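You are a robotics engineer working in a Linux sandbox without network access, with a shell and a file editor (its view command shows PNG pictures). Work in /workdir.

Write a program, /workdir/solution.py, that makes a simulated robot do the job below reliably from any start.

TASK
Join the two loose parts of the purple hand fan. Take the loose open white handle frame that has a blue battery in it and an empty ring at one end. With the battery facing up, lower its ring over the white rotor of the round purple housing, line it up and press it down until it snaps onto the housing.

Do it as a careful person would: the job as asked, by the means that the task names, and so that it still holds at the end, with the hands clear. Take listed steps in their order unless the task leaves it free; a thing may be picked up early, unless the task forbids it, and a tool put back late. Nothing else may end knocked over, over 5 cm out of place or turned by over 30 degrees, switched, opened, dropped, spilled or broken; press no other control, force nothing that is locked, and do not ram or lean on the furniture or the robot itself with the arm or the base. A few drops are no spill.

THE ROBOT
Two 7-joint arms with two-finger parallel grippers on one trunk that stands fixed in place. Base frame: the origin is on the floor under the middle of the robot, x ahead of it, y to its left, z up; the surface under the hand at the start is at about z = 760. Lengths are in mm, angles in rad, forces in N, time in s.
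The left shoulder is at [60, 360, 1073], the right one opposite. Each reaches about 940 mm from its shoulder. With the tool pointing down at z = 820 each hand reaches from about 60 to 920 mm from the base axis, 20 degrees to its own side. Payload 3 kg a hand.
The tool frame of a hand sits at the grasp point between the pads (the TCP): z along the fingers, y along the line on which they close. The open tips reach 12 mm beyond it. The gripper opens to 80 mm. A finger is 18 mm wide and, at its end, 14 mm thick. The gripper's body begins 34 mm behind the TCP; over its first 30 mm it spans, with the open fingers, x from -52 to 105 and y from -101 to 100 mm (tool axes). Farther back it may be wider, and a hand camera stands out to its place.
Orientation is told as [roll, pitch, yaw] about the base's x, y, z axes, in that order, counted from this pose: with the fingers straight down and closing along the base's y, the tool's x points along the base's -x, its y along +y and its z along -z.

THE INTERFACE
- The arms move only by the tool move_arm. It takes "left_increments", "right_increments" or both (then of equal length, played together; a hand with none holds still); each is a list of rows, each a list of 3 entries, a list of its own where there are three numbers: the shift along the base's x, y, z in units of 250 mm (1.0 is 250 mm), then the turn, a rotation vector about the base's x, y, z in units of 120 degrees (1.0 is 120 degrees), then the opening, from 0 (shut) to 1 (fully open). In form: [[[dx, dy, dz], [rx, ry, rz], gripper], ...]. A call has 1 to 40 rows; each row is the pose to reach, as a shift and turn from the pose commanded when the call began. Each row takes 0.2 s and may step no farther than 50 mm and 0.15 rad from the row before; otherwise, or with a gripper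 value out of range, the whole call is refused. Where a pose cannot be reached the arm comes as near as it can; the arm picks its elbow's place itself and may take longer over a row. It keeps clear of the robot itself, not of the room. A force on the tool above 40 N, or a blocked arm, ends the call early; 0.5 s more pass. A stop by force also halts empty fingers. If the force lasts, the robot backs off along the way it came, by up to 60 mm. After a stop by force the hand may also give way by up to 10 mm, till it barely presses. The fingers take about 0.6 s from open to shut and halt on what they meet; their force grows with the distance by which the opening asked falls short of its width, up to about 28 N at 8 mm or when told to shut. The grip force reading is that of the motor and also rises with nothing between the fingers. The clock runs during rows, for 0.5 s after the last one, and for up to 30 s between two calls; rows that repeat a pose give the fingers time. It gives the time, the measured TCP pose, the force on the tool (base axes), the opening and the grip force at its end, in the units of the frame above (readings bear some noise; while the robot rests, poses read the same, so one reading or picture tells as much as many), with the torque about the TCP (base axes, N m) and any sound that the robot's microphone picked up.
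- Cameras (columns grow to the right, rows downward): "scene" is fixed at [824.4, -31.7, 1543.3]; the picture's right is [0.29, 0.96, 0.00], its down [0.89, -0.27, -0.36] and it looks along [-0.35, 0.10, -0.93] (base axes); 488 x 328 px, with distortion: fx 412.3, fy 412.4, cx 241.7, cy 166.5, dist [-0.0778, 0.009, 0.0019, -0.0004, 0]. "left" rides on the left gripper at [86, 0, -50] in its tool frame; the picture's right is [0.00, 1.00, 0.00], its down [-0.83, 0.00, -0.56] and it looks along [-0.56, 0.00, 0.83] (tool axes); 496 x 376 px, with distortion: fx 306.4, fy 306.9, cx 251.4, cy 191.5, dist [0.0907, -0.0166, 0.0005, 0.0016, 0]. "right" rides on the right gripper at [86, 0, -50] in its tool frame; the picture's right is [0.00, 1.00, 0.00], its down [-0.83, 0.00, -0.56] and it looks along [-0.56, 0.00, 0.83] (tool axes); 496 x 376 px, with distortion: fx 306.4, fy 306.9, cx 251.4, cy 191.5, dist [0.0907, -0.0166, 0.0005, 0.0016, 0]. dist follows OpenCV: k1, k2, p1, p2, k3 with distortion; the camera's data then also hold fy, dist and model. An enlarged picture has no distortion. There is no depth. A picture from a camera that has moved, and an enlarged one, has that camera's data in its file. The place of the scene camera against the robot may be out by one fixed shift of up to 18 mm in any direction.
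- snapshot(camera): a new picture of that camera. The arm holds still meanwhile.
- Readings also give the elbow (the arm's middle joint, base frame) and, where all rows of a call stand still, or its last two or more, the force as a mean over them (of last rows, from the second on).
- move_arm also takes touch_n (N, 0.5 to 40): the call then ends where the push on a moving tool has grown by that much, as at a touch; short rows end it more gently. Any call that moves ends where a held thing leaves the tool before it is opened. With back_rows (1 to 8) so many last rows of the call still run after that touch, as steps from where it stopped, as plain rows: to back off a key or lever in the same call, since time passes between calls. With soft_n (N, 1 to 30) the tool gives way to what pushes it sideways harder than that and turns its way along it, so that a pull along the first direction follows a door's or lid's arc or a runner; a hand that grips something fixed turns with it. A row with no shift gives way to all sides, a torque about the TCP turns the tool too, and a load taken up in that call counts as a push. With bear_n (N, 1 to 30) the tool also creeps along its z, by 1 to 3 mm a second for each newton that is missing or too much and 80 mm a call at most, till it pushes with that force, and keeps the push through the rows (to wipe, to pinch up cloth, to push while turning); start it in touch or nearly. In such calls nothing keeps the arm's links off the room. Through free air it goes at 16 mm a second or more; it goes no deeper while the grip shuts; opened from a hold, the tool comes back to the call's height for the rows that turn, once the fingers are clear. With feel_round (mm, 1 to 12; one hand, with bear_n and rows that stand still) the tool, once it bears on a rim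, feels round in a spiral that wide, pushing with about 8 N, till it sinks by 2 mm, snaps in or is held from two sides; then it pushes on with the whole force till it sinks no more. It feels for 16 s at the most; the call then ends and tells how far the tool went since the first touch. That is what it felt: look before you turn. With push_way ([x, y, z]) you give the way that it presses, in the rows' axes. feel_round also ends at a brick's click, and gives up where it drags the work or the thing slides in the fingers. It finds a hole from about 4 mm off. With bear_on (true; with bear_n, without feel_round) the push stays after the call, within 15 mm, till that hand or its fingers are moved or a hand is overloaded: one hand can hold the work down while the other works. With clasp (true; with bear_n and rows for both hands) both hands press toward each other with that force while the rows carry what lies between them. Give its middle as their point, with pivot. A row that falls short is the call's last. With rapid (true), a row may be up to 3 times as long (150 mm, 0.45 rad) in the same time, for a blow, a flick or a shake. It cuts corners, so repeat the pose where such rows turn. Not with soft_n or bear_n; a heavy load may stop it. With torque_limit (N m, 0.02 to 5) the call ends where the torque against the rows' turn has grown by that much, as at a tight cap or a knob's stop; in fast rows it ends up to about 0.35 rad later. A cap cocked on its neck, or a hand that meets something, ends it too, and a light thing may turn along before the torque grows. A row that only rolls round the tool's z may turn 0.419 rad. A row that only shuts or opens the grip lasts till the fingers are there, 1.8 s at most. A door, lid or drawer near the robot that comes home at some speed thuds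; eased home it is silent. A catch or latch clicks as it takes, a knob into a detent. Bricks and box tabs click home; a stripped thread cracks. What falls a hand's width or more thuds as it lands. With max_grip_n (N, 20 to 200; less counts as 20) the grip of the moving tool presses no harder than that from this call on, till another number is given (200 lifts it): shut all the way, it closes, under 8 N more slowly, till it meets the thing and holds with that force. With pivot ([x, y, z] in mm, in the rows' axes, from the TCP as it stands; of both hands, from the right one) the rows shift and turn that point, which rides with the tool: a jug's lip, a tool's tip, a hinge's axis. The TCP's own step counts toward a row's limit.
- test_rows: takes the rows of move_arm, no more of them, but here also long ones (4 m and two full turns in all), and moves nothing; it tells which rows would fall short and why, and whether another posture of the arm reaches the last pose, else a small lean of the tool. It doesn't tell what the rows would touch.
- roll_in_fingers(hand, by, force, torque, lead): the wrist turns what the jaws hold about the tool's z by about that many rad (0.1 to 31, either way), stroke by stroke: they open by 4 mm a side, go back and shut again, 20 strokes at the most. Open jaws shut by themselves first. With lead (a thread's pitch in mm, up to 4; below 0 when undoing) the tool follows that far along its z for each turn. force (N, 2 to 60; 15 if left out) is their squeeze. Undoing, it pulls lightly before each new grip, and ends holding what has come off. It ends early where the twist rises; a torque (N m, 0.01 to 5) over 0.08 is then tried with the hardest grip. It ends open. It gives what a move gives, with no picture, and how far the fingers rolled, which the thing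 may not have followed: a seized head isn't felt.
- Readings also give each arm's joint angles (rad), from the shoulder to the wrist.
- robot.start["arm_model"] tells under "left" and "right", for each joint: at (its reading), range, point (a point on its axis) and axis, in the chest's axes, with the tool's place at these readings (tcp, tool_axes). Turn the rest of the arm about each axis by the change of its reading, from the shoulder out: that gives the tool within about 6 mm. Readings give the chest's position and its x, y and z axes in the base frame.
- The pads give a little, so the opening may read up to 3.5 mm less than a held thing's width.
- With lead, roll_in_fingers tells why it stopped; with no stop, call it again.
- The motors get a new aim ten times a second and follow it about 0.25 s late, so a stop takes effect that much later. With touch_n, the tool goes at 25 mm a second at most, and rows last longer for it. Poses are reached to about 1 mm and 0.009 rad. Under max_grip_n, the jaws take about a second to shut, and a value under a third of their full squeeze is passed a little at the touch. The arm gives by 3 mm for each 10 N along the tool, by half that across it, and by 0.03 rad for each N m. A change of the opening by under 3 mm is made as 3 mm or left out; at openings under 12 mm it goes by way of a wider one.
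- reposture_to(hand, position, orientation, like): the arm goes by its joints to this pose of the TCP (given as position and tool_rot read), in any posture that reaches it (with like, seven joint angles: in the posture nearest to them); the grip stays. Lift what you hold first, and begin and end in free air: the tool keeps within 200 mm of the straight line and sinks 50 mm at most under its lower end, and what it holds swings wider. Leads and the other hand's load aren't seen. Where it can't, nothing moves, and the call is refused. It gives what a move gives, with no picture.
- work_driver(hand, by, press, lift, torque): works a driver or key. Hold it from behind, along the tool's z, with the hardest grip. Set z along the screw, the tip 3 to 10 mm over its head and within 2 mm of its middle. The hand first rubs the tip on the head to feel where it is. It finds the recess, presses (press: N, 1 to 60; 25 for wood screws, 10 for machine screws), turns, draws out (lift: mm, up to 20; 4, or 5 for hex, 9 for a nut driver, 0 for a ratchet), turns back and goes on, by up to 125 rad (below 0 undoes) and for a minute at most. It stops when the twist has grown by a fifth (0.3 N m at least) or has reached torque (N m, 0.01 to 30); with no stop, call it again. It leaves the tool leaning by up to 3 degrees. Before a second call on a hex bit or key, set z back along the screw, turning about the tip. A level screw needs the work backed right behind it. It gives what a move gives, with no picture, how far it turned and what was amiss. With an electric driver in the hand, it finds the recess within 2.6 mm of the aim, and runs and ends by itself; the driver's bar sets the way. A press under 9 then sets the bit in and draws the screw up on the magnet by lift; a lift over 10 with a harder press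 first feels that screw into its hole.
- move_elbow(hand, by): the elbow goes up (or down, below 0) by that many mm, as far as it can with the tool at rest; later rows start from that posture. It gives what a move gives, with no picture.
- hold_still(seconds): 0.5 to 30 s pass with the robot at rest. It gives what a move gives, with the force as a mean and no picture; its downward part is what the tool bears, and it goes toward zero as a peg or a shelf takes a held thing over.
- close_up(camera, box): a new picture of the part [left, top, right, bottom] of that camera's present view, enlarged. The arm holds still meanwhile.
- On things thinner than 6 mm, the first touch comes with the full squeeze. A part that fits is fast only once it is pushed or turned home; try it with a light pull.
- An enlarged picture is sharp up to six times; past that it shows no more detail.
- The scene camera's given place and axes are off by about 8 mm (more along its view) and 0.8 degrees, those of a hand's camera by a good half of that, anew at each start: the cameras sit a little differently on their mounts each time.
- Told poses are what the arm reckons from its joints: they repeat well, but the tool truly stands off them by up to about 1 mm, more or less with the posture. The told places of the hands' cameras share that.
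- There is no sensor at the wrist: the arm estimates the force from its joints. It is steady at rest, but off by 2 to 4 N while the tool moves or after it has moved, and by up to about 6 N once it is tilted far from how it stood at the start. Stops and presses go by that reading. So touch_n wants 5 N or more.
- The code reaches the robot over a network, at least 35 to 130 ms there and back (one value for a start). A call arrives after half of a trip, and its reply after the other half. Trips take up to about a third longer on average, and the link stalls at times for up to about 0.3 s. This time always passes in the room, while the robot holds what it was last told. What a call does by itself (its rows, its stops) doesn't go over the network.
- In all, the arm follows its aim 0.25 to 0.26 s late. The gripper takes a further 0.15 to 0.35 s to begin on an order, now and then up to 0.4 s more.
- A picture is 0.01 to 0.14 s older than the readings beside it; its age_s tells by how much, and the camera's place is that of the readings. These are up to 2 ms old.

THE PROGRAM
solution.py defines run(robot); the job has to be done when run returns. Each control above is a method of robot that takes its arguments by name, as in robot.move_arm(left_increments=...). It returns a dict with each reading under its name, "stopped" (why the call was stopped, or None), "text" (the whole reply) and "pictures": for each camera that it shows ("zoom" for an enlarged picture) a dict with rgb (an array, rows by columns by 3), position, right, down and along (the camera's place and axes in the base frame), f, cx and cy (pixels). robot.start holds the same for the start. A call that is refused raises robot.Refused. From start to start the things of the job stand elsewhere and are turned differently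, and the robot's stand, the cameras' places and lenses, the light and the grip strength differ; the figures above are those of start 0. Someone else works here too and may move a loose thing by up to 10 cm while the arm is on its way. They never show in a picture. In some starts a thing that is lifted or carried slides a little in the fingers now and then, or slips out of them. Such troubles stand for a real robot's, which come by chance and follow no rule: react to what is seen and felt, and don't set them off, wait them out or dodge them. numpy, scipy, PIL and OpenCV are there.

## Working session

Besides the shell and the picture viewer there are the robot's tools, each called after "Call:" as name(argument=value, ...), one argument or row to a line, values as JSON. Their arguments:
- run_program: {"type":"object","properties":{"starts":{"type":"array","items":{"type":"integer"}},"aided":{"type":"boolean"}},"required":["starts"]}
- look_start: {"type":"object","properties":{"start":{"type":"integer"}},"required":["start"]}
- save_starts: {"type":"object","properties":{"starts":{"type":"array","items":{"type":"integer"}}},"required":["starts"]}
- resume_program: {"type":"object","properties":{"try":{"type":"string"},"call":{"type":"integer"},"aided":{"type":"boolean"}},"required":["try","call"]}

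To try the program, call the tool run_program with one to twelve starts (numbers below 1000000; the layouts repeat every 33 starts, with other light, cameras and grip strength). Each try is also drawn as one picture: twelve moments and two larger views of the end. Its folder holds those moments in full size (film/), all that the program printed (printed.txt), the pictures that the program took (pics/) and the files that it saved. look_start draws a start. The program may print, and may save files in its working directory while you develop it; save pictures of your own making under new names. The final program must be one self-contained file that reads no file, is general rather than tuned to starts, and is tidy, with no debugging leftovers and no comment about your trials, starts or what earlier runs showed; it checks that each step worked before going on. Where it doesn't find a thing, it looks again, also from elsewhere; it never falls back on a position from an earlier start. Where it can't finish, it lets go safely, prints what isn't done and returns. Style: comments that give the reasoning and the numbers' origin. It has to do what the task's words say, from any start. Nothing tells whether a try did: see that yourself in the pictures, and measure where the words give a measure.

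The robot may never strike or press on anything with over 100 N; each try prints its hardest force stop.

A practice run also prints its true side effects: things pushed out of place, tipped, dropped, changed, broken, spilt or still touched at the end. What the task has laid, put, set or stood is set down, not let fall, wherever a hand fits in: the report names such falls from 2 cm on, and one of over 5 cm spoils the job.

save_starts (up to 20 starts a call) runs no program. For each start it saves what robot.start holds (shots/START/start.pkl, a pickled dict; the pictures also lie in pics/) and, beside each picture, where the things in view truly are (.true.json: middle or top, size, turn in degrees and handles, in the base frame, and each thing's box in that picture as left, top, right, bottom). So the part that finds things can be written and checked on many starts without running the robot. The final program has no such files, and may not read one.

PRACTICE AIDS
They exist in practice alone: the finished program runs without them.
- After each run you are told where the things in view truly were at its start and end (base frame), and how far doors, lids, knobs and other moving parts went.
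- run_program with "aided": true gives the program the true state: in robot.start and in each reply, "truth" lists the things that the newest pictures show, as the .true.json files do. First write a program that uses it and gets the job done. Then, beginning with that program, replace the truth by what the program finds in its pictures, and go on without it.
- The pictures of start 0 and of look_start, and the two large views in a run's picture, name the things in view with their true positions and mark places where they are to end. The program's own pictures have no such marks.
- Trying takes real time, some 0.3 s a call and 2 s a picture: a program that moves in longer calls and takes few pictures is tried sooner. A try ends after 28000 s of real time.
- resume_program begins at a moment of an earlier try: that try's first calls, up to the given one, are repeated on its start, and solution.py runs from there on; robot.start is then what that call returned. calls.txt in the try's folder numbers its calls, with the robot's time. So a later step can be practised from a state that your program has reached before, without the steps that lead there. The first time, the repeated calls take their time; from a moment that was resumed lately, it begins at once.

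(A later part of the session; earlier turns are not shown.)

```bash
cd /workdir && wc -l dev/src/*.py && cat dev/src/p1_view.py dev/src/p6_plan.py
```

```text
  159 dev/src/p1_view.py
  111 dev/src/p2_coarse.py
  245 dev/src/p3_fit.py
  193 dev/src/p4_arm.py
  126 dev/src/p5_map.py
  208 dev/src/p6_plan.py
  578 dev/src/p7_job.py
 1620 total
"""Join a hand fan's handle frame to its motor housing.

The program looks, plans and acts in a loop, so that it starts afresh from what it sees
whenever a part has been moved or has slipped. Lengths are mm, angles rad, forces N.
"""
from collections import namedtuple

import cv2
import numpy as np
from scipy import ndimage
from scipy.spatial.transform import Rotation

RAD = np.radians
UP = np.array([0., 0., 1.])
TABLE_Z = 760.0                   # as told; the pictures refine it

# Housing, measured from enlarged pictures. Its x axis points out through the notch in its
# wall, in which the frame's handle comes to lie.
RIM_IN, RIM_OUT, RIM_Z = 27.2, 29.5, 26.0
NOTCH_HALF, SILL_Z = RAD(40), 13.0    # half the notch's width, and the wall's height in it
ROTOR_R, ROTOR_Z = 20.5, 45.0
PLATE_WAY = RAD(-59)              # a cooling plate hangs on short leads on this side

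# Frame, measured likewise. Its origin is under the ring's middle, x runs along the handle.
RING_IN, RING_STEP, RING_OUT = 23.2, 26.0, 27.1
RING_FOOT, LEDGE_Z, RING_Z = 8.3, 14.0, 16.6
WALL_IN, WALL_OUT, WALL_Z = 15.2, 16.7, 13.0
TAIL = 130.5
BATTERY_FROM, BATTERY_MIDDLE, BATTERY_TO, BATTERY_Z = 53.5, 86.0, 118.5, 21.0

Pose = namedtuple("Pose", "p R")  # a place and its axes (the columns of R)


class Trouble(Exception):
    """A step did not go as planned: look again and plan anew."""


class OutOfSight(Trouble):
    """No hand can bring its camera over a place."""


class GiveUp(Exception):
    """The job cannot be finished."""


def turn(axis, angle):
    return Rotation.from_rotvec(np.eye(3)["xyz".index(axis)] * angle).as_matrix()


def way(angle):
    return np.array([np.cos(angle), np.sin(angle), 0.])


def wrap(angle):
    return (angle + np.pi) % (2 * np.pi) - np.pi


def heading(pose):
    return np.arctan2(pose.R[1, 0], pose.R[0, 0])


def pitch_of(pose):
    return np.arcsin(-pose.R[2, 0])


def place(pose, points):
    return pose.p + np.asarray(points, float) @ pose.R.T


def chain(a, b):
    return Pose(place(a, b.p), a.R @ b.R)


def inverse(a):
    return Pose(-a.p @ a.R, a.R.T)


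def circle(r, z, angles=np.linspace(0, 2 * np.pi, 48, endpoint=False)):
    return np.stack([r * np.cos(angles), r * np.sin(angles), np.full(len(angles), z)], -1)


def block(xs, ys, zs):
    return np.array([[x, y, z] for x in xs for y in ys for z in zs], float)


def ramp(value, low, high):
    return np.clip((value - low) / (high - low), 0, 1)


# ------------------------------------------------------------------------------- pictures

class View:
    """A picture and its camera, whose axes are the picture's right, down and along."""

    def __init__(self, picture, side=None):
        self.side = side
        self.rgb = picture["rgb"].astype(np.float32)
        self.focal = np.array([picture["f"], picture.get("fy", picture["f"])])
        self.middle = np.array([picture["cx"], picture["cy"]])
        self.dist = picture.get("dist", np.zeros(5))
        axes = [picture[name] for name in ("right", "down", "along")]
        self.told = self.camera = Pose(np.array(picture["position"], float), np.array(axes, float).T)
        self.clear = np.ones(self.rgb.shape[:2], np.float32)

    def project(self, points):
        q = (np.asarray(points) - self.camera.p) @ self.camera.R
        # Points behind the camera are pushed far off the picture.
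        xy = np.clip(q[..., :2] / np.maximum(q[..., 2:], 1e-3), -1.5, 1.5)
        x, y = xy[..., 0], xy[..., 1]
        k1, k2, p1, p2, k3 = self.dist
        r2 = x * x + y * y
        gain = 1 + r2 * (k1 + r2 * (k2 + r2 * k3))
        bent = np.stack([x * gain + 2 * p1 * x * y + p2 * (r2 + 2 * x * x),
                         y * gain + 2 * p2 * x * y + p1 * (r2 + 2 * y * y)], -1)
        return self.middle + self.focal * bent

    @staticmethod
    def sample(image, pixels):
        return cv2.remap(image, pixels.astype(np.float32), None, cv2.INTER_LINEAR)

    def sees(self, points):
        return self.sample(self.clear, self.project(points)[None])[0] > 0.99

    def lay_flat(self, grid, image=None):
        """The picture's colours at a grid of points, and where they are known."""
        pixels = self.project(grid)
        return (self.sample(self.rgb if image is None else image, pixels),
                self.sample(self.clear, pixels) > 0.99)

    def outline(self, points):
        """Mask of what a convex body with these corners covers."""
        mask = np.zeros(self.clear.shape, np.uint8)
        cv2.fillConvexPoly(mask, cv2.convexHull(np.round(self.project(points)).astype(np.int32)), 1)
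        return mask > 0

    def hide_fingers(self, tool, gap):
        for side in (1, -1):
            finger = block([-14, 12], side * (gap / 2 + np.array([-2, 34])), [-34, 15])
            self.clear[self.outline(place(tool, finger))] = 0

    def hide_frame(self, frame):
        def disc(r, heights):
            return self.outline(place(frame, np.concatenate([circle(r, z) for z in heights])))
        hole = disc(RING_IN - 0.5, [RING_FOOT]) & disc(RING_IN - 0.5, [RING_Z])
        self.clear[disc(RING_OUT + 0.6, [RING_FOOT, RING_Z]) & ~hole] = 0
        self.clear[self.outline(place(frame, block([20, TAIL], [-18, 18], [0, WALL_Z])))] = 0


def level_grid(middle, half, cell, z):
    """Points of a level rectangle; rows go along y, columns along x."""
    half = np.broadcast_to(half, 2)
    x, y = np.meshgrid(*(m + np.arange(-h, h + cell / 2, cell) for m, h in zip(middle, half)))
    return np.stack([x, y, np.full_like(x, z)], -1)


def tints(rgb):
    """Log ratios red/green and blue/green: light and shade leave them alone."""
    logs = np.log(rgb + 8)
    return logs[..., 0] - logs[..., 1], logs[..., 2] - logs[..., 1]
# ---------------------------------------------------------------------------------- planning

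NARROW, WIDE = 46.0, 74.0         # openings: round the handle or the rotor; round the housing
GRIP_AT = 56.0                    # behind the frame's button, and the whole ring stays in view
SEAT_Z = 14.0                     # height of the frame's floor with its ring in the housing
HOVER_Z = ROTOR_Z + 10
DETOUR, NO_ROOM = 12, 60          # costs: of laying the frame down on the way; of a place ruled out
LEANS = RAD([0, 7, 14, 20, -7, -13, -17, -21])   # any more and the hand meets the battery or rotor
FOOTPRINT = np.concatenate([circle(RING_OUT, RING_FOOT)[::3], block(np.linspace(25, TAIL, 12), [-17, 0, 17], [0])])

Hold = namedtuple("Hold", "arm lean at")                   # how a hand holds the frame
Shift = namedtuple("Shift", "arm grip path")               # the housing's way to a better place
Plan = namedtuple("Plan", "cost shift hold direct")


def cheapest(options):
    """The possible ones of some (cost, ...), the cheapest first."""
    return sorted((option for option in options if np.isfinite(option[0])), key=lambda option: option[0])


def hand_points(opening):
    """The undersides of fingers, body and camera, in the tool's axes."""
    def fingers(ys, z):
        ys = opening / 2 + np.array(ys)
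        return block([-9, -3, 3, 9], np.r_[ys, -ys], [z])
    camera = block(np.linspace(70, 105, 5), np.linspace(-22, 22, 6), [-34])     # its face slants up from there
    return np.concatenate([fingers([2, 8, 14], FINGER_TIP), fingers([20], -10), fingers([28], -25),
                           block(np.linspace(-40, 40, 11), np.linspace(-101, 101, 26), [-34]),
                           camera + np.outer(105 - camera[:, 0], [0, 0, -np.tan(CAMERA_SLANT)])])


def holding(frame, hold):
    """The stance that holds the frame's side walls, the fingertips 3.5 mm over its floor."""
    height = 3.5 + FINGER_TIP * np.cos(hold.lean) + 9 * abs(np.sin(hold.lean))
    return Stance(place(frame, [hold.at, 0, height]), heading(frame), hold.lean + pitch_of(frame))


def lifted(pose, mm):
    return Pose(pose.p + mm * UP, pose.R)


def standing(pose, table):
    """The pose set upright on the table."""
    return Pose(np.r_[pose.p[:2], table], turn("z", heading(pose)))


def shifted(housing, angle, slide):
    """The housing swung round its cooling plate and slid toward it.

    The plate trails on its leads. It hardly turns or moves while the housing swings by up to 50
    degrees about a point 28 mm toward it, and goes up to 38 mm away from it or 20 mm nearer.
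    """
    return nudge(housing, np.r_[slide * way(PLATE_WAY), 0, 0, angle], 28 * way(PLATE_WAY))


class Planner:
    # Once let go, the handle slopes from the housing down to the table.
    HANDLE = block(np.linspace(36, TAIL, 20), np.linspace(-WALL_OUT, WALL_OUT, 7), [0])
    HANDLE[:, 2] = SEAT_Z * (TAIL - HANDLE[:, 0]) / (TAIL - RIM_OUT)

    def __init__(self, arms, table_map, housing, frame):
        self.arms, self.map, self.housing, self.frame = arms, table_map, housing, frame
        self.in_things = table_map.obstacles(4)
        self.near_things = table_map.obstacles(14)
        self.in_things_or_housing = table_map.obstacles(4, housing=housing)
        self.in_things_or_frame = table_map.obstacles(4, frame=frame)

    def hand_cost(self, arm, stance, opening, depth_in):
        if depth_in(place(stance.pose, hand_points(opening))) > -2:
            return np.inf
        # Leaning back, the camera comes down close to the ring and sees it less well.
        return arm.strain(stance) + (6 * stance.pitch if stance.pitch > 0 else 90 * stance.pitch ** 2)

    def room_cost(self, housing):
        """How badly the handle would lie on a housing that stands like this."""
        handle = place(housing, self.HANDLE)
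        cost = NO_ROOM * (self.in_things(handle) > 5) + 12 * (self.near_things(handle) > 5)
        # The tail has to come down on the table, and the housing has to stand on it.
        inside = self.map.inside[self.map.cells(place(housing, [[TAIL - 4, 0, 0], [95, 0, 0], [0, 0, 0]]))]
        return cost + 12 * (inside[0] < 8) + NO_ROOM * (inside[1] < 8 or inside[2] < 24)

    def pick_cost(self, frame, hold):
        if np.linalg.norm((place(frame, [hold.at, 0, 0]) - hold.arm.shoulder)[:2]) > 805 + 230 * abs(hold.lean):
            return np.inf                         # plainly too far, which saves working out the posture
        return self.hand_cost(hold.arm, holding(frame, hold), NARROW, self.in_things_or_housing)

    def press(self, housing):
        """The best (cost, arm, stance) for two fingertips on the ring, left and right of the rotor."""
        options = []
        for arm in self.arms:
            for angle in RAD([0, 25, -25, 180, 155, -155]):
                for pitch in RAD([0, 8, 16]):
                    yaw = heading(housing) + angle
                    # A leaning finger touches with its corner, which belongs over the ring's middle.
                    tip = housing.p + (SEAT_Z + RING_Z) * UP
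                    p = tip - Stance(tip, yaw, pitch).pose.R @ [-7 * (pitch > 0), 0, FINGER_TIP]
                    stance = Stance(p, yaw, pitch)
                    cost = self.hand_cost(arm, stance, NARROW, self.in_things) + 0.5 * abs(np.sin(angle))
                    options.append((cost + 0.3 * (np.cos(angle) < 0), arm, stance))
        return min(options, key=lambda option: option[0])

    def shift(self, goal):
        """The best (cost, Shift) that takes the housing by its wall, clear of the notch."""
        change = chain(inverse(self.housing), goal)
        pivot = 28 * way(PLATE_WAY)
        step = np.r_[place(change, pivot) - pivot, 0, 0, heading(change)]
        path = [nudge(self.housing, step * k, pivot) for k in np.linspace(0, 1, 7)]
        if any(self.in_things_or_frame(place(pose, circle(RIM_OUT, 3))) > 5 for pose in path[1:]):
            return np.inf, None
        options = []
        for arm in self.arms:
            for angle in RAD([0, 25, -25, 180, 155, -155]):
                for pitch in RAD([0, 10, -10]):
                    stances = [Stance(pose.p + RIM_Z * UP, heading(self.housing) + step[5] * k + angle, pitch)
                               for pose, k in zip(path, np.linspace(0, 1, 7))]
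                    # The wrist cannot pass its stop with the housing in the fingers.
                    if np.ptp([arm.unwound(s).yaw - s.yaw for s in stances]) < 1:
                        cost = max(self.hand_cost(arm, s, WIDE, self.in_things_or_frame) for s in stances[::3])
                        options.append((cost, Shift(arm, stances[0], stances)))
        return min(options, key=lambda option: option[0], default=(np.inf, None))

    def seating_holds(self, housing):
        """(cost, Hold) for the ways to hold the frame over a housing that stands like this."""
        options = []
        for hold in [Hold(arm, lean, GRIP_AT) for arm in self.arms for lean in LEANS]:
            seat, hover = (holding(lifted(housing, z), hold) for z in (SEAT_Z, HOVER_Z))
            options.append((max(self.hand_cost(hold.arm, seat, NARROW, self.in_things), hold.arm.strain(hover)), hold))
        return cheapest(options)

    def picking_holds(self):
        """(cost, Hold) for the ways to pick the frame up where it lies."""
        holds = [Hold(arm, lean, at) for arm in self.arms for lean in LEANS[:4] for at in (GRIP_AT, 70, 84)]
        return cheapest((self.pick_cost(self.frame, hold) + abs(hold.at - GRIP_AT) / 50, hold) for hold in holds)

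    def rescue_hold(self):
        """For a frame that may lie anyhow: at its balance point, the camera leaning clear of the ring."""
        holds = [Hold(arm, lean, at) for arm in self.arms for lean in LEANS for at in (GRIP_AT, 70, 84)]
        options = cheapest((self.pick_cost(self.frame, hold) + 30 * abs(hold.lean - RAD(14)) - hold.at / 10, hold)
                           for hold in holds)
        return options[0][1] if options else None

    def best_hold(self, housing):
        """(cost, Hold, whether the frame can be taken straight from where it lies)."""
        options = []
        for cost, hold in self.seating_holds(housing):
            fetch = self.pick_cost(self.frame, hold)
            options.append((cost + min(fetch, DETOUR), hold, fetch < DETOUR))
        return min(options, key=lambda option: option[0], default=(np.inf, None, False))

    def plan(self, home):
        """The cheapest way to join the parts; the housing stays within safe moves from home."""
        moved = np.linalg.norm(self.housing.p - home.p) > 5     # then only real need moves it again
        places = [(0, None)] + [(6 + 24 * moved + 5 * abs(angle) + abs(slide) / 10, shifted(home, angle, slide))
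                                for angle in RAD(np.arange(-50, 51, 10)) for slide in (0, -13, -26, -38, 10, 20)]
        rooms = [self.room_cost(goal or self.housing) for _, goal in places]
        places = [(cost + room, goal) for (cost, goal), room in zip(places, rooms) if room < NO_ROOM]
        best = Plan(np.inf, None, None, False)
        for cost, goal in sorted(places, key=lambda entry: entry[0]):
            if cost >= best.cost:
                break
            hold_cost, hold, direct = self.best_hold(goal or self.housing)
            cost, shift = cost + hold_cost, None
            if cost < best.cost:
                cost += self.press(goal or self.housing)[0]
            if cost < best.cost and goal:
                shift_cost, shift = self.shift(goal)
                cost += shift_cost
            if cost < best.cost:
                best = Plan(cost, shift, hold, direct)
        return best if best.hold else None

    def bare_spots(self, frame, keep_off):
        """(cost, pose) of places near the frame where it could lie, keep_off from the housing."""
        footprint = np.concatenate([block(np.linspace(-34, TAIL + 6, 24), np.linspace(-32, 32, 9), [0]),
                                    block([GRIP_AT - 12, GRIP_AT + 12], [-44, 44], [0])])
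        # The frame balances at about 76 mm along it, so the last 25 mm may hang over the table's edge.
        support = block([-RING_OUT, TAIL - 25, TAIL + 10], [-WALL_OUT, WALL_OUT], [0])
        empty = self.map.bare | (self.map.inside < 6)
        middle_now = place(frame, [65, 0, 0])
        middles = level_grid(middle_now, 400, 15, self.map.table).reshape(-1, 3)
        options = []
        for angle in RAD(np.arange(-165, 181, 15)):
            R = turn("z", heading(frame) + angle)
            origins = middles - R @ [65, 0, 0]
            inside = self.map.inside[self.map.cells(origins[:, None] + support @ R.T)]
            origins, inside = (a[inside[:, :4].min(1) > 4] for a in (origins, inside))
            points = origins[:, None] + footprint @ R.T
            free = (empty[self.map.cells(points)].mean(1) > 0.99) & (self.near_things(points) < 0)
            free &= np.linalg.norm(points - self.housing.p, axis=2).min(1) > keep_off
            costs = (np.linalg.norm((origins + R @ [65, 0, 0] - middle_now)[:, :2], axis=1) / 60 + abs(angle)
                     + 3 * (1 - ramp(inside.min(1), 0, 15)))
            options += [(cost, Pose(origin, R)) for cost, origin in zip(costs[free], origins[free])]
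        return cheapest(options)

    def resting_place(self, frame, keep_off, *choices):
        """The best bare spot that one hold out of each choice can reach, and the first of these holds."""
        best = (np.inf, None, None)
        least = sum(choice[0][0] for choice in choices) if all(choices) else np.inf
        for cost, pose in self.bare_spots(frame, keep_off):
            if cost + least >= best[0]:
                break
            picks = []
            for choice in choices:
                picks += cheapest((extra + self.pick_cost(pose, hold) - 6 * abs(hold.lean), hold)
                                  for extra, hold in choice)[:1]
            if len(picks) == len(choices) and cost + sum(extra for extra, _ in picks) < best[0]:
                best = (cost + sum(extra for extra, _ in picks), pose, picks[0][1])
        return best[1:]
```

```bash
cd /workdir && cat dev/src/p7_job.py
```

```text
# ----------------------------------------------------------------------------------- the job

Survey = namedtuple("Survey", "middle views")
RING_MIDDLE = np.array([0, 0, RING_FOOT])


def rubbing(stance, width):
    """A level spiral out from the stance, and back."""
    return [stance._replace(p=stance.p + width * k * way(13 * k)) for k in np.linspace(0.35, 1, 14)] + [stance]


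class Job:
    def __init__(self, robot):
        self.robot = robot
        self.arms = [Arm(robot, "left"), Arm(robot, "right")]
        self.mounts = Mounts()
        self.surveys, self.map = [], None
        self.housing = self.frame = None      # where they were last seen
        self.taken_from = None                # where the frame last lay well
        self.home = None                      # the housing before this program moved it
        self.doubt = 0                        # how far the housing may be from there
        self.hold = None                      # how the frame is or was last held
        self.in_hand = None                   # while it is held: its pose in that tool's axes
        self.tips = [0.]                      # and by how much it may have tipped from that pose
        self.ring_is_on = False               # whether the ring has come down onto the housing
        self.astray = False                   # whether the frame may have fallen and lie anyhow
        self.parked = set()

    @property
    def table(self):
        return self.mounts.table

    @property
    def snapped(self):
        return any(arm.heard_snap for arm in self.arms)

    def carried(self):
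        return chain(self.hold.arm.tool, self.in_hand)

    def load(self):
        """The undersides of the hand and the held frame, in the tool's axes."""
        frame = place(self.in_hand, FOOTPRINT)
        return np.concatenate([hand_points(2 * WALL_OUT)] + [frame @ turn("y", tip) for tip in self.tips])

    def planner(self):
        return Planner(self.arms, self.map, self.housing, self.frame)

    # ---- moving

    def park(self, arm):
        if arm not in self.parked:
            angle = RAD(20) * np.sign(arm.shoulder[1])
            rest = Stance(arm.shoulder * [1, 1, 0] + 550 * way(angle) + (self.table + 270) * UP, angle, 0.)
            if arm.move(*arm.route(arm.unwound(rest), self.table + 200), opening=80.) or arm.is_twisted():
                arm.reposture(rest)
            self.parked.add(arm)

    def go(self, arm, stance, opening=80., sequel=None):
        """Take an empty hand to the stance, over everything on the table."""
        self.park(self.arms[arm is self.arms[0]])
        self.parked.discard(arm)
        arm.travel(arm.unwound(stance, sequel), self.table + TALLEST + 40, opening=opening)

    def step(self, arm, *stances, **options):
        stop = arm.move(*stances, **options)
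        if stop:
            raise Trouble(f"the {arm.side} arm was stopped: {stop}")

    def set_fingers(self, arm, opening):
        arm.play([arm.aim] * 5, opening)

    # ---- looking

    def picture(self, arm):
        view = View(self.robot.snapshot(camera=arm.side)["pictures"][arm.side], arm.side)
        self.mounts.correct(view).hide_fingers(arm.tool, arm.read("finger_gap"))
        return view

    def close_up(self, arm, point, size):
        """An enlarged picture that reaches about size mm to each side of the point."""
        whole = View(self.robot.start["pictures"][arm.side], arm.side)
        whole.told = chain(arm.tool, Pose(CAMERA_AT, CAMERA_AXES))
        limits = np.array(whole.clear.shape[::-1])
        half = np.minimum(size * pixels_per_mm(self.mounts.correct(whole), point) / limits[1], 0.5) * limits
        middle = np.clip(whole.project(point), half, limits - half)
        box = [int(v) for v in np.r_[middle - half, middle + half]]
        view = View(self.robot.close_up(camera=arm.side, box=box)["pictures"]["zoom"], arm.side)
        self.mounts.correct(view).hide_fingers(arm.tool, arm.read("finger_gap"))
        return view

    def look_through_ring(self):
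        """Measure how the frame sits in the fingers; returns the view with the frame masked."""
        arm = self.hold.arm
        view = self.picture(arm)
        fit = fit_held_frame(view, self.carried())
        if fit is None:
            self.tips = RAD([-45, -20, 0, 20, 45])      # tipped any farther, it meets the gripper
            raise Trouble("the ring is not where the hand should hold it")
        self.in_hand = chain(inverse(arm.tool), fit.pose)
        view.hide_frame(fit.pose)
        return view

    def viewpoint(self, arms, point, distance, pitches, other_yaw=None):
        """The easiest (arm, stance) that looks at the point; if it can, well apart from other_yaw."""
        options = []
        for arm in arms:
            for angle in RAD(np.arange(0, 360, 15)):
                for k, pitch in enumerate(pitches):
                    stance = arm.unwound(looking_at(point, distance, angle, pitch))
                    cost = 3 * k + 0.3 * abs(stance.yaw - arm.aim.yaw) + np.linalg.norm(point - arm.shoulder) / 100
                    if other_yaw is not None:
                        cost += 15 * max(RAD(75) - abs(wrap(angle - other_yaw)), 0)
                    options.append((cost + 2 * arm.strain(stance), arm, stance))
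        cost, arm, stance = min(options, key=lambda option: option[0])
        if not np.isfinite(cost):
            raise OutOfSight("no hand can look there")
        return arm, stance

    def survey(self, spot, reuse=90):
        """Three pictures from 400 mm above the spot, 60 mm apart, unless some near it are at hand."""
        spot = np.r_[spot[:2], self.table]
        for survey in self.surveys:
            if np.linalg.norm(survey.middle - spot) < reuse:
                return survey
        arm, stance = self.viewpoint(self.arms, spot, 400, [CAMERA_SLANT, RAD(20)])
        self.go(arm, stance)
        views = [self.picture(arm)]
        for side in (1, -1):
            self.step(arm, stance._replace(p=stance.p - 60 * way(arm.azimuth(stance.p) + side * np.pi / 4)))
            views.append(self.picture(arm))
        self.surveys.append(Survey(spot, views))
        return self.surveys[-1]

    def spots(self, last, guesser, offset):
        """Where to look for a part: where it was, where the scene camera has it, then all over."""
        if last is not None:
            yield place(last, offset)
        for fresh in (False, True):
            if fresh:
                for arm in self.arms:
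                    self.park(arm)
            scene = (self.robot.snapshot(camera="scene") if fresh else self.robot.start)["pictures"]["scene"]
            for _, guess in guesser(View(scene), (650, 0), (400, 800), self.table)[:2]:
                yield place(guess, offset)
        for y in (-150, 150, -450, 450):
            for x in (780, 550):
                yield np.array([x, y, self.table])

    def guesses(self, last, guesser, offset):
        """Likely poses of a part, from the hand cameras' surveys of one spot after another."""
        tried = []
        for spot in self.spots(last, guesser, offset):
            try:
                survey = self.survey(spot)
            except OutOfSight:
                continue
            if not any(survey is other for other in tried):
                tried.append(survey)
                view = self.mounts.correct(survey.views[0])
                yield from (guess for score, guess in guesser(view, survey.middle, 240, self.table)[:2] if score > 0.1)

    def inspect_housing(self, guess, arms):
        """From straight above, where the notch shows, and then from another side."""
        point = guess.p + RIM_Z * UP
        arm, stance = self.viewpoint(arms, point, 165, [CAMERA_SLANT, RAD(24)])
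        self.go(arm, stance)
        first = self.close_up(arm, point, 55)
        fit = fit_housing(first, guess, self.mounts.margin(arm.side) + 2, False)
        if fit is None:
            return None
        self.go(*self.viewpoint([arm], point, 165, [RAD(10), RAD(22), CAMERA_SLANT], stance.yaw))
        second = self.close_up(arm, point, 55)
        again = fit_housing(second, fit.pose, self.mounts.margin(arm.side), True)
        return again and self.mounts.learn([first, second], [fit.pose, again.pose], RIM_Z)

    def find_housing(self):
        last = self.housing
        for guess in self.guesses(last, housing_guesses, [0, 0, 0]):
            found = self.inspect_housing(guess, self.arms)
            if found:
                off = last and chain(inverse(last), found)
                if last is None or np.linalg.norm(off.p) > 12 or abs(heading(off)) > RAD(12):
                    self.home = found
                self.doubt = 0
                return found
        raise GiveUp("the purple housing was not found")

    def find_frame(self):
        for guess in self.guesses(self.frame, frame_guesses, [50, 0, 0]):
            return guess
        raise GiveUp("the frame was not found lying with its battery up")

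    def draw_map(self):
        surveys = [[self.mounts.correct(view) for view in survey.views] for survey in self.surveys]
        self.map = TableMap(surveys, self.table, self.housing, self.frame)

    def look_round(self):
        self.surveys = []
        self.housing = self.find_housing()
        self.frame = self.taken_from = self.find_frame()
        # Each part needs the map all round it.
        for point in (self.housing.p, place(self.frame, [50, 0, 0])):
            self.survey(point)
        self.draw_map()
        # Whatever the map does not show counts as tall, and the hand needs 150 mm round the housing.
        distances = np.linalg.norm(self.map.unknown - self.housing.p, axis=1)
        if (distances < 150).any():
            self.survey(self.map.unknown[distances.argmin()], reuse=0)
            self.draw_map()

    # ---- acting

    def shift_housing(self, shift):
        """Make room for the handle, hardly lifting, so that the cooling plate stays flat."""
        arm = shift.arm
        if not self.mounts.knows(arm.side) and not self.inspect_housing(self.housing, [arm]):
            raise Trouble("the housing has been moved")
        self.go(arm, shift.grip._replace(p=shift.grip.p + 75 * UP + 20 * way(shift.grip.yaw)), WIDE, shift.grip)
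        fit = fit_housing(self.picture(arm), self.housing, 4, True)
        if fit is None:
            raise Trouble("the housing has been moved")
        slip = (fit.pose.p - self.housing.p) * [1, 1, 0]
        turns = arm.aim.yaw - shift.grip.yaw
        path = [Stance(s.p + slip, s.yaw + turns, s.pitch) for s in shift.path]
        self.step(arm, path[0].raised(36))
        self.step(arm, path[0], stride=6, touch_n=10)
        self.set_fingers(arm, 0.)
        try:
            if abs(arm.read("finger_gap") - 2 * RIM_OUT) > 4:
                raise Trouble("the fingers did not close on the housing")
            self.step(arm, *[s.raised(3) for s in path], path[-1], stride=4, touch_n=15)
        finally:
            self.set_fingers(arm, WIDE)
            self.housing = Pose(np.r_[arm.tool.p[:2], self.table], turn("z", arm.aim.yaw - path[0].yaw) @ self.housing.R)
        self.step(arm, arm.aim.raised(40), stride=10)
        found = self.inspect_housing(self.housing, [arm])
        if found is None:
            raise Trouble("the housing is not where it was put")
        self.housing = found

    def pick_frame(self, hold):
        arm = hold.arm
        views, poses = [], []
        grip = holding(self.frame, hold)
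        if not self.mounts.knows(arm.side):
            self.go(*self.viewpoint([arm], place(self.frame, [40, 0, RING_Z]), 200,
                                    [CAMERA_SLANT, RAD(20), RAD(5)], grip.yaw))
            views.append(self.picture(arm))
        # Leaning a little more brings the whole ring into view.
        above = grip.raised(75)._replace(pitch=min(grip.pitch + RAD(12), LEANS.max()))
        self.go(arm, arm.within_reach(above), sequel=grip)
        views.append(self.picture(arm))
        for view in views:
            fit = fit_frame(view, self.frame, self.mounts.margin(arm.side), 0)
            if fit is None:
                self.astray = True
                raise Trouble("the frame has been moved")
            poses.append(fit.pose)
        self.frame = self.taken_from = self.mounts.learn(views, poses, RING_Z)
        self.take_frame(hold)

    def take_frame(self, hold):
        arm = hold.arm
        grip = arm.facing(holding(self.frame, hold))
        self.step(arm, grip.raised(30), opening=NARROW)
        if arm.move(grip, stride=6, touch_n=8) or arm.read("ft_force")[2] > 4:
            if arm.tool.p[2] > grip.p[2] + 3:
                raise Trouble("a finger came down on something")
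            self.step(arm, arm.aim.raised(2.5))       # the jaws must not scrape over the table
        self.set_fingers(arm, 0.)
        if abs(arm.read("finger_gap") - 2 * WALL_OUT) > 2.5:
            self.set_fingers(arm, NARROW)
            self.astray = True
            raise Trouble("the fingers did not close on the frame")
        self.hold, self.in_hand, self.tips = hold, chain(inverse(arm.tool), self.frame), [0.]

    def aim_for(self, goal):
        """The stance that brings the held frame to the goal, making up for the arm's present lag."""
        arm, now = self.hold.arm, self.carried()
        aim = Stance(arm.aim.p, arm.aim.yaw + wrap(heading(goal) - heading(now)),
                     arm.aim.pitch + pitch_of(goal) - pitch_of(now))
        ring = place(self.in_hand, RING_MIDDLE)
        wanted = place(arm.aim.pose, ring) + place(goal, RING_MIDDLE) - place(now, RING_MIDDLE)
        return aim._replace(p=wanted - aim.pose.R @ ring)

    def carry(self, goal):
        """Take the frame to a stance, as low as its way allows, so that a slip does no harm."""
        arm = self.hold.arm
        depth_in = self.map.obstacles(8, housing=self.housing)
        goal = arm.unwound(goal)
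        ends = [s._replace(p=np.r_[s.p[:2], self.table]) for s in (arm.aim, goal)]
        route = [ends[0]] + [arm.within_reach(s) for s in path_through(ends, 16)]
        points = np.array([place(s.pose, self.load()) for s in route])
        # 7 mm over what the map shows, over things too flat for it to show, and over a lost housing.
        unseen = self.table + (ROTOR_Z if self.doubt else 7)
        lifts = 7 + np.maximum(depth_in(points), unseen - points[..., 2].min(1))
        route = [s.raised(mm) for s, mm in zip(route, ndimage.maximum_filter1d(lifts, 3))]
        self.step(arm, *route, goal, stride=18)

    def let_go(self):
        arm = self.hold.arm
        self.frame, self.in_hand = self.carried(), None
        self.set_fingers(arm, NARROW)
        self.step(arm, arm.aim.raised(35), stride=8)

    def put_frame_down(self, spot):
        """A frame that has tipped in the fingers is levelled again by the table."""
        arm = self.hold.arm
        down = holding(spot, self.hold)
        self.carry(down.raised(self.table + 14 - place(down.pose, self.load())[:, 2].min()))
        arm.move(arm.facing(down).raised(-1), stride=3, touch_n=12)
        self.let_go()
        self.frame = spot

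    def ring_to(self, height):
        """The stance that has the ring level at this height over the housing."""
        arm = self.hold.arm
        stance = self.aim_for(lifted(self.housing, height))
        if not LEANS.min() - RAD(4) < stance.pitch < LEANS.max() + RAD(4) or not np.isfinite(arm.strain(stance)):
            raise Trouble("the frame has tipped too far in the fingers")
        return stance

    def see_housing(self, view):
        fit = fit_housing(view, self.housing, 2, True) or fit_housing(view, self.housing, 7, True)
        if fit:
            self.housing = standing(fit.pose, self.table)
        return bool(fit)

    def line_up(self):
        """Ring and housing are measured in one picture, so the camera's own errors cancel."""
        arm = self.hold.arm
        if not self.see_housing(self.look_through_ring()):
            # The ring may hide the rim: go to where the rim shows through it.
            ring = place(self.carried(), RING_MIDDLE)
            sight = ring - place(arm.tool, CAMERA_AT)
            wanted = self.housing.p + RIM_Z * UP + sight * (HOVER_Z + RING_Z - RIM_Z) / sight[2]
            self.step(arm, arm.aim._replace(p=arm.aim.p + wanted - ring), stride=15)
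            if not self.see_housing(self.look_through_ring()):
                self.doubt = 100
                raise Trouble("the housing has been moved")
        for _ in range(4):
            off = chain(inverse(self.housing), self.carried())
            if np.hypot(*off.p[:2]) < 1.5 and abs(heading(off)) < RAD(1.5) and abs(pitch_of(off)) < RAD(2):
                return
            self.step(arm, self.ring_to(HOVER_Z), stride=15)
            self.see_housing(self.look_through_ring())
        raise Trouble("the ring does not stay over the housing")

    def lower_ring(self):
        """Down over the rotor, to just above the rim."""
        arm = self.hold.arm
        self.line_up()
        if self.planner().hand_cost(arm, self.ring_to(SEAT_Z), NARROW, self.map.obstacles(2)) == np.inf:
            raise Trouble("held like this, the frame leaves the hand no room")
        for height in (HOVER_Z - 6, SEAT_Z + 14, SEAT_Z + 9, SEAT_Z + 6):
            self.step(arm, self.ring_to(height), stride=5, touch_n=8)

    def seat_ring(self):
        """The fit is closer than the arm's aim, so the ring is rubbed round till it drops in."""
        arm = self.hold.arm
        self.ring_is_on = True
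        for width in (0, 2.2, 3):
            # Aiming 1 mm too low makes the arm push with 5 to 10 N; more would tip the frame.
            if arm.move(self.ring_to(SEAT_Z - 1), stride=1.5, touch_n=18) is None and width:
                self.step(arm, *rubbing(arm.aim, width))
            self.look_through_ring()
            # Lying on the rim, the ring stands 2.5 to 3 mm higher than in its seat.
            if place(self.carried(), [RING_IN, 0, 0])[2] < self.table + SEAT_Z + 1.7:
                break
        self.let_go()

    def see_frame_on_housing(self, arm):
        """Let go, the frame rests on the sill and with its tail on the table, 7 degrees off level."""
        guess = nudge(lifted(self.housing, SEAT_Z), np.array([0, 0, 0, 0, RAD(7), 0]), np.array([RIM_OUT, 0, 0]))
        point = place(guess, [20, 0, RING_Z])
        stance = looking_at(point, 170, heading(guess), RAD(20))
        if not np.isfinite(arm.strain(stance)):
            _, stance = self.viewpoint([arm], point, 170, [CAMERA_SLANT, RAD(20)])
        up = np.array([SEAT_Z * UP, np.zeros(3)])
        for shift in (3, 7):
            self.go(arm, stance)
            view = self.picture(arm)
            fit = fit_frame(view, guess, shift, RAD(6), past_rotor(view, self.housing, FRAME_EDGES + up) - up)
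            if fit:
                self.frame = fit.pose
                self.housing = standing(Pose(place(fit.pose, RING_MIDDLE), fit.pose.R), self.table)
                return True
            _, stance = self.viewpoint([arm], point, 170, [CAMERA_SLANT, RAD(20)], stance.yaw)
        return False

    def press_ring(self):
        """Press on the ring itself with both fingertips; pushed by its handle, it only tips."""
        arm = self.planner().press(self.housing)[1]
        for feel in (0, 3, 4, None):
            if not self.see_frame_on_housing(arm):
                self.ring_is_on, self.astray = False, True
                raise Trouble("the frame does not lie on the housing")
            if self.snapped or feel is None:
                return
            _, arm, stance = self.planner().press(self.housing)
            self.go(arm, stance.raised(25), NARROW, stance)
            stance = arm.facing(stance)
            self.step(arm, stance.raised(9), stride=8, touch_n=10)
            # The catches take at about 18 N. If they did not, the ring may still lie on the rim.
            arm.move(stance.raised(-25), stride=1.5, touch_n=8 if feel else 24)
            if feel:
                arm.feel_round(feel, 30)
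            self.step(arm, stance.raised(30), stride=8)

    def housing_comes_along(self):
        """Lift the frame by 8 mm: the rotor keeps its place in the picture only if it rises too."""
        arm = self.hold.arm
        before = self.picture(arm)
        self.step(arm, arm.aim.raised(8), stride=2)
        after = self.picture(arm)
        rotor = level_grid(self.housing.p, 14, 0.5, self.table + ROTOR_Z - 5)
        stayed, rose = (np.abs(after.lay_flat(rotor + k * (after.camera.p - before.camera.p))[0]
                               - before.lay_flat(rotor)[0]).mean() for k in (0, 1))
        return rose < stayed

    def seat_again(self):
        """Take the handle again. A ring that sticks in the housing is not lifted any higher."""
        arm = self.hold.arm
        grip = holding(self.frame, self.hold)
        self.go(arm, grip.raised(40), NARROW, grip)
        self.take_frame(self.hold)
        down = arm.aim
        if self.housing_comes_along():
            self.step(arm, down, stride=2)
        else:
            self.ring_is_on = False
            self.step(arm, self.ring_to(HOVER_Z), stride=6)
            self.lower_ring()
        self.seat_ring()

    def lay_frame_flat(self, hold, floor_side):
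        """Take a frame that leans on something, or stands on its side, to a bare spot."""
        arm = hold.arm
        grip = holding(self.frame, hold)
        self.go(arm, grip.raised(55), 62., grip)
        arm.move(arm.facing(grip), stride=5, touch_n=8)
        self.set_fingers(arm, 0.)
        self.hold, self.in_hand, self.tips = hold, chain(inverse(arm.tool), self.frame), RAD([-12, 0, 12])
        gap, down = arm.read("finger_gap"), arm.aim
        if not BATTERY_Z - 6 < gap < 2 * WALL_OUT + 8:
            self.let_go()
            raise Trouble("the fingers did not close on the fallen frame")
        if np.linalg.norm(self.frame.p - self.housing.p) < 10:
            if self.housing_comes_along():
                self.step(arm, down, stride=2)
                self.ring_is_on = True
                return self.let_go()
            self.step(arm, down.raised(ROTOR_Z), stride=4)
        spot, _ = self.planner().resting_place(self.frame, RIM_OUT + 25, [(0, hold)])
        spot = spot or self.taken_from
        if gap > BATTERY_Z + 5:
            return self.put_frame_down(spot)
        # On its side it is pushed over by its upper wall, and falls 22 mm toward its floor.
        across = floor_side * spot.R[:, 1]
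        self.put_frame_down(Pose(spot.p - 22 * across, spot.R))
        beside = arm.aim.raised(-11)
        self.step(arm, beside, beside._replace(p=beside.p + 46 * across), stride=4, touch_n=10)
        self.frame = spot

    def recover_frame(self):
        """See how a fallen frame lies, until it lies flat or with its ring in the housing."""
        for _ in range(4):
            survey = self.survey(place(self.frame, [BATTERY_MIDDLE, 0, 0]), reuse=0)
            sightings = (frame_by_battery(view, self.frame, 200, self.table) for view in survey.views)
            self.frame, _ = next(filter(None, sightings), (self.frame, 0))
            hold = self.planner().rescue_hold()
            if hold is None:
                break
            arm = hold.arm
            self.go(*self.viewpoint([arm], place(self.frame, [BATTERY_MIDDLE, 0, BATTERY_Z]), 230, [CAMERA_SLANT]))
            view = self.picture(arm)
            sighting = frame_by_battery(view, self.frame, 70, self.table)
            if sighting is None:
                break
            self.frame, floor_side = sighting
            fit = fit_frame(view, self.frame, self.mounts.margin(arm.side), RAD(9))
            if fit and fit.pose.R[2, 2] > np.cos(RAD(4)):
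                break
            off = chain(inverse(self.housing), self.frame)
            if np.linalg.norm(off.p) < 8 and abs(heading(off)) < RAD(5) and self.see_frame_on_housing(arm):
                self.ring_is_on = True
            else:
                self.lay_frame_flat(hold, floor_side)
            if self.ring_is_on:
                break
        self.astray = False

    def pass_frame_on(self, planner):
        """Lay the frame where a hand that can set it on the housing can take it."""
        spot, hold = planner.resting_place(self.frame, RIM_OUT + 15, planner.picking_holds()[:6],
                                           planner.seating_holds(self.housing)[:6])
        if spot is None:
            raise GiveUp("the frame cannot be brought into reach of the hand that has to set it")
        self.pick_frame(hold)
        self.put_frame_down(spot)

    def make_ready(self):
        """Bring both parts to where one hand can join them; returns that hand's Hold."""
        for _ in range(5):
            planner = self.planner()
            plan = planner.plan(self.home)
            if plan is None:
                raise GiveUp("there is no room or reach to set the frame on the housing")
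            if plan.shift:
                self.shift_housing(plan.shift)
            elif not plan.direct:
                self.pass_frame_on(planner)
            else:
                return plan.hold
        raise Trouble("the parts do not come to lie as planned")

    def attempt(self):
        if self.astray and not self.ring_is_on:
            self.recover_frame()
        if not self.ring_is_on:
            self.look_round()
            self.pick_frame(self.make_ready())
            self.carry(self.ring_to(HOVER_Z))
            self.lower_ring()
            self.seat_ring()
        self.press_ring()
        if not self.snapped:
            self.seat_again()
            raise Trouble("the ring did not snap in and has been set anew")

    def lay_frame_aside(self):
        arm = self.hold.arm
        if arm.read("finger_gap") < BATTERY_Z - 6:
            self.frame, self.in_hand, self.astray = self.carried(), None, True
        elif self.ring_is_on:
            self.let_go()
        else:
            spot, _ = self.planner().resting_place(self.carried(), RIM_OUT + 15 + self.doubt, [(0, self.hold)])
            self.put_frame_down(spot or self.taken_from)

    def clear_hands(self):
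        """Lay down a frame that is still held, and lift both hands off the table's things."""
        for _ in range(3):
            try:
                if self.in_hand:
                    self.lay_frame_aside()
            except Trouble as reason:
                print(f"While laying the frame down: {reason}.")
        if self.in_hand:
            arm = self.hold.arm
            arm.move(arm.aim.raised(self.table - arm.aim.p[2]), stride=3, touch_n=8)
            self.frame, self.in_hand, self.astray = self.carried(), None, True
            self.set_fingers(arm, NARROW)
        for arm in self.arms:
            if arm.aim.p[2] < self.table + TALLEST + 30:
                arm.move(arm.aim.raised(self.table + TALLEST + 40 - arm.aim.p[2]), stride=15)
            if arm.is_twisted():
                self.park(arm)


def run(robot):
    job = Job(robot)
    for _ in range(8):
        try:
            job.attempt()
        except GiveUp as reason:
            print(f"Giving up: {reason}.")
            break
        except (Trouble, robot.Refused) as reason:
            print(f"Trouble: {reason}.")
        finally:
            job.clear_hands()
        if job.snapped:
            break
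    for arm in job.arms:
        job.park(arm)
    print("The frame is snapped onto the housing." if job.snapped else
          "Not done: the frame is not snapped onto the housing.")
```

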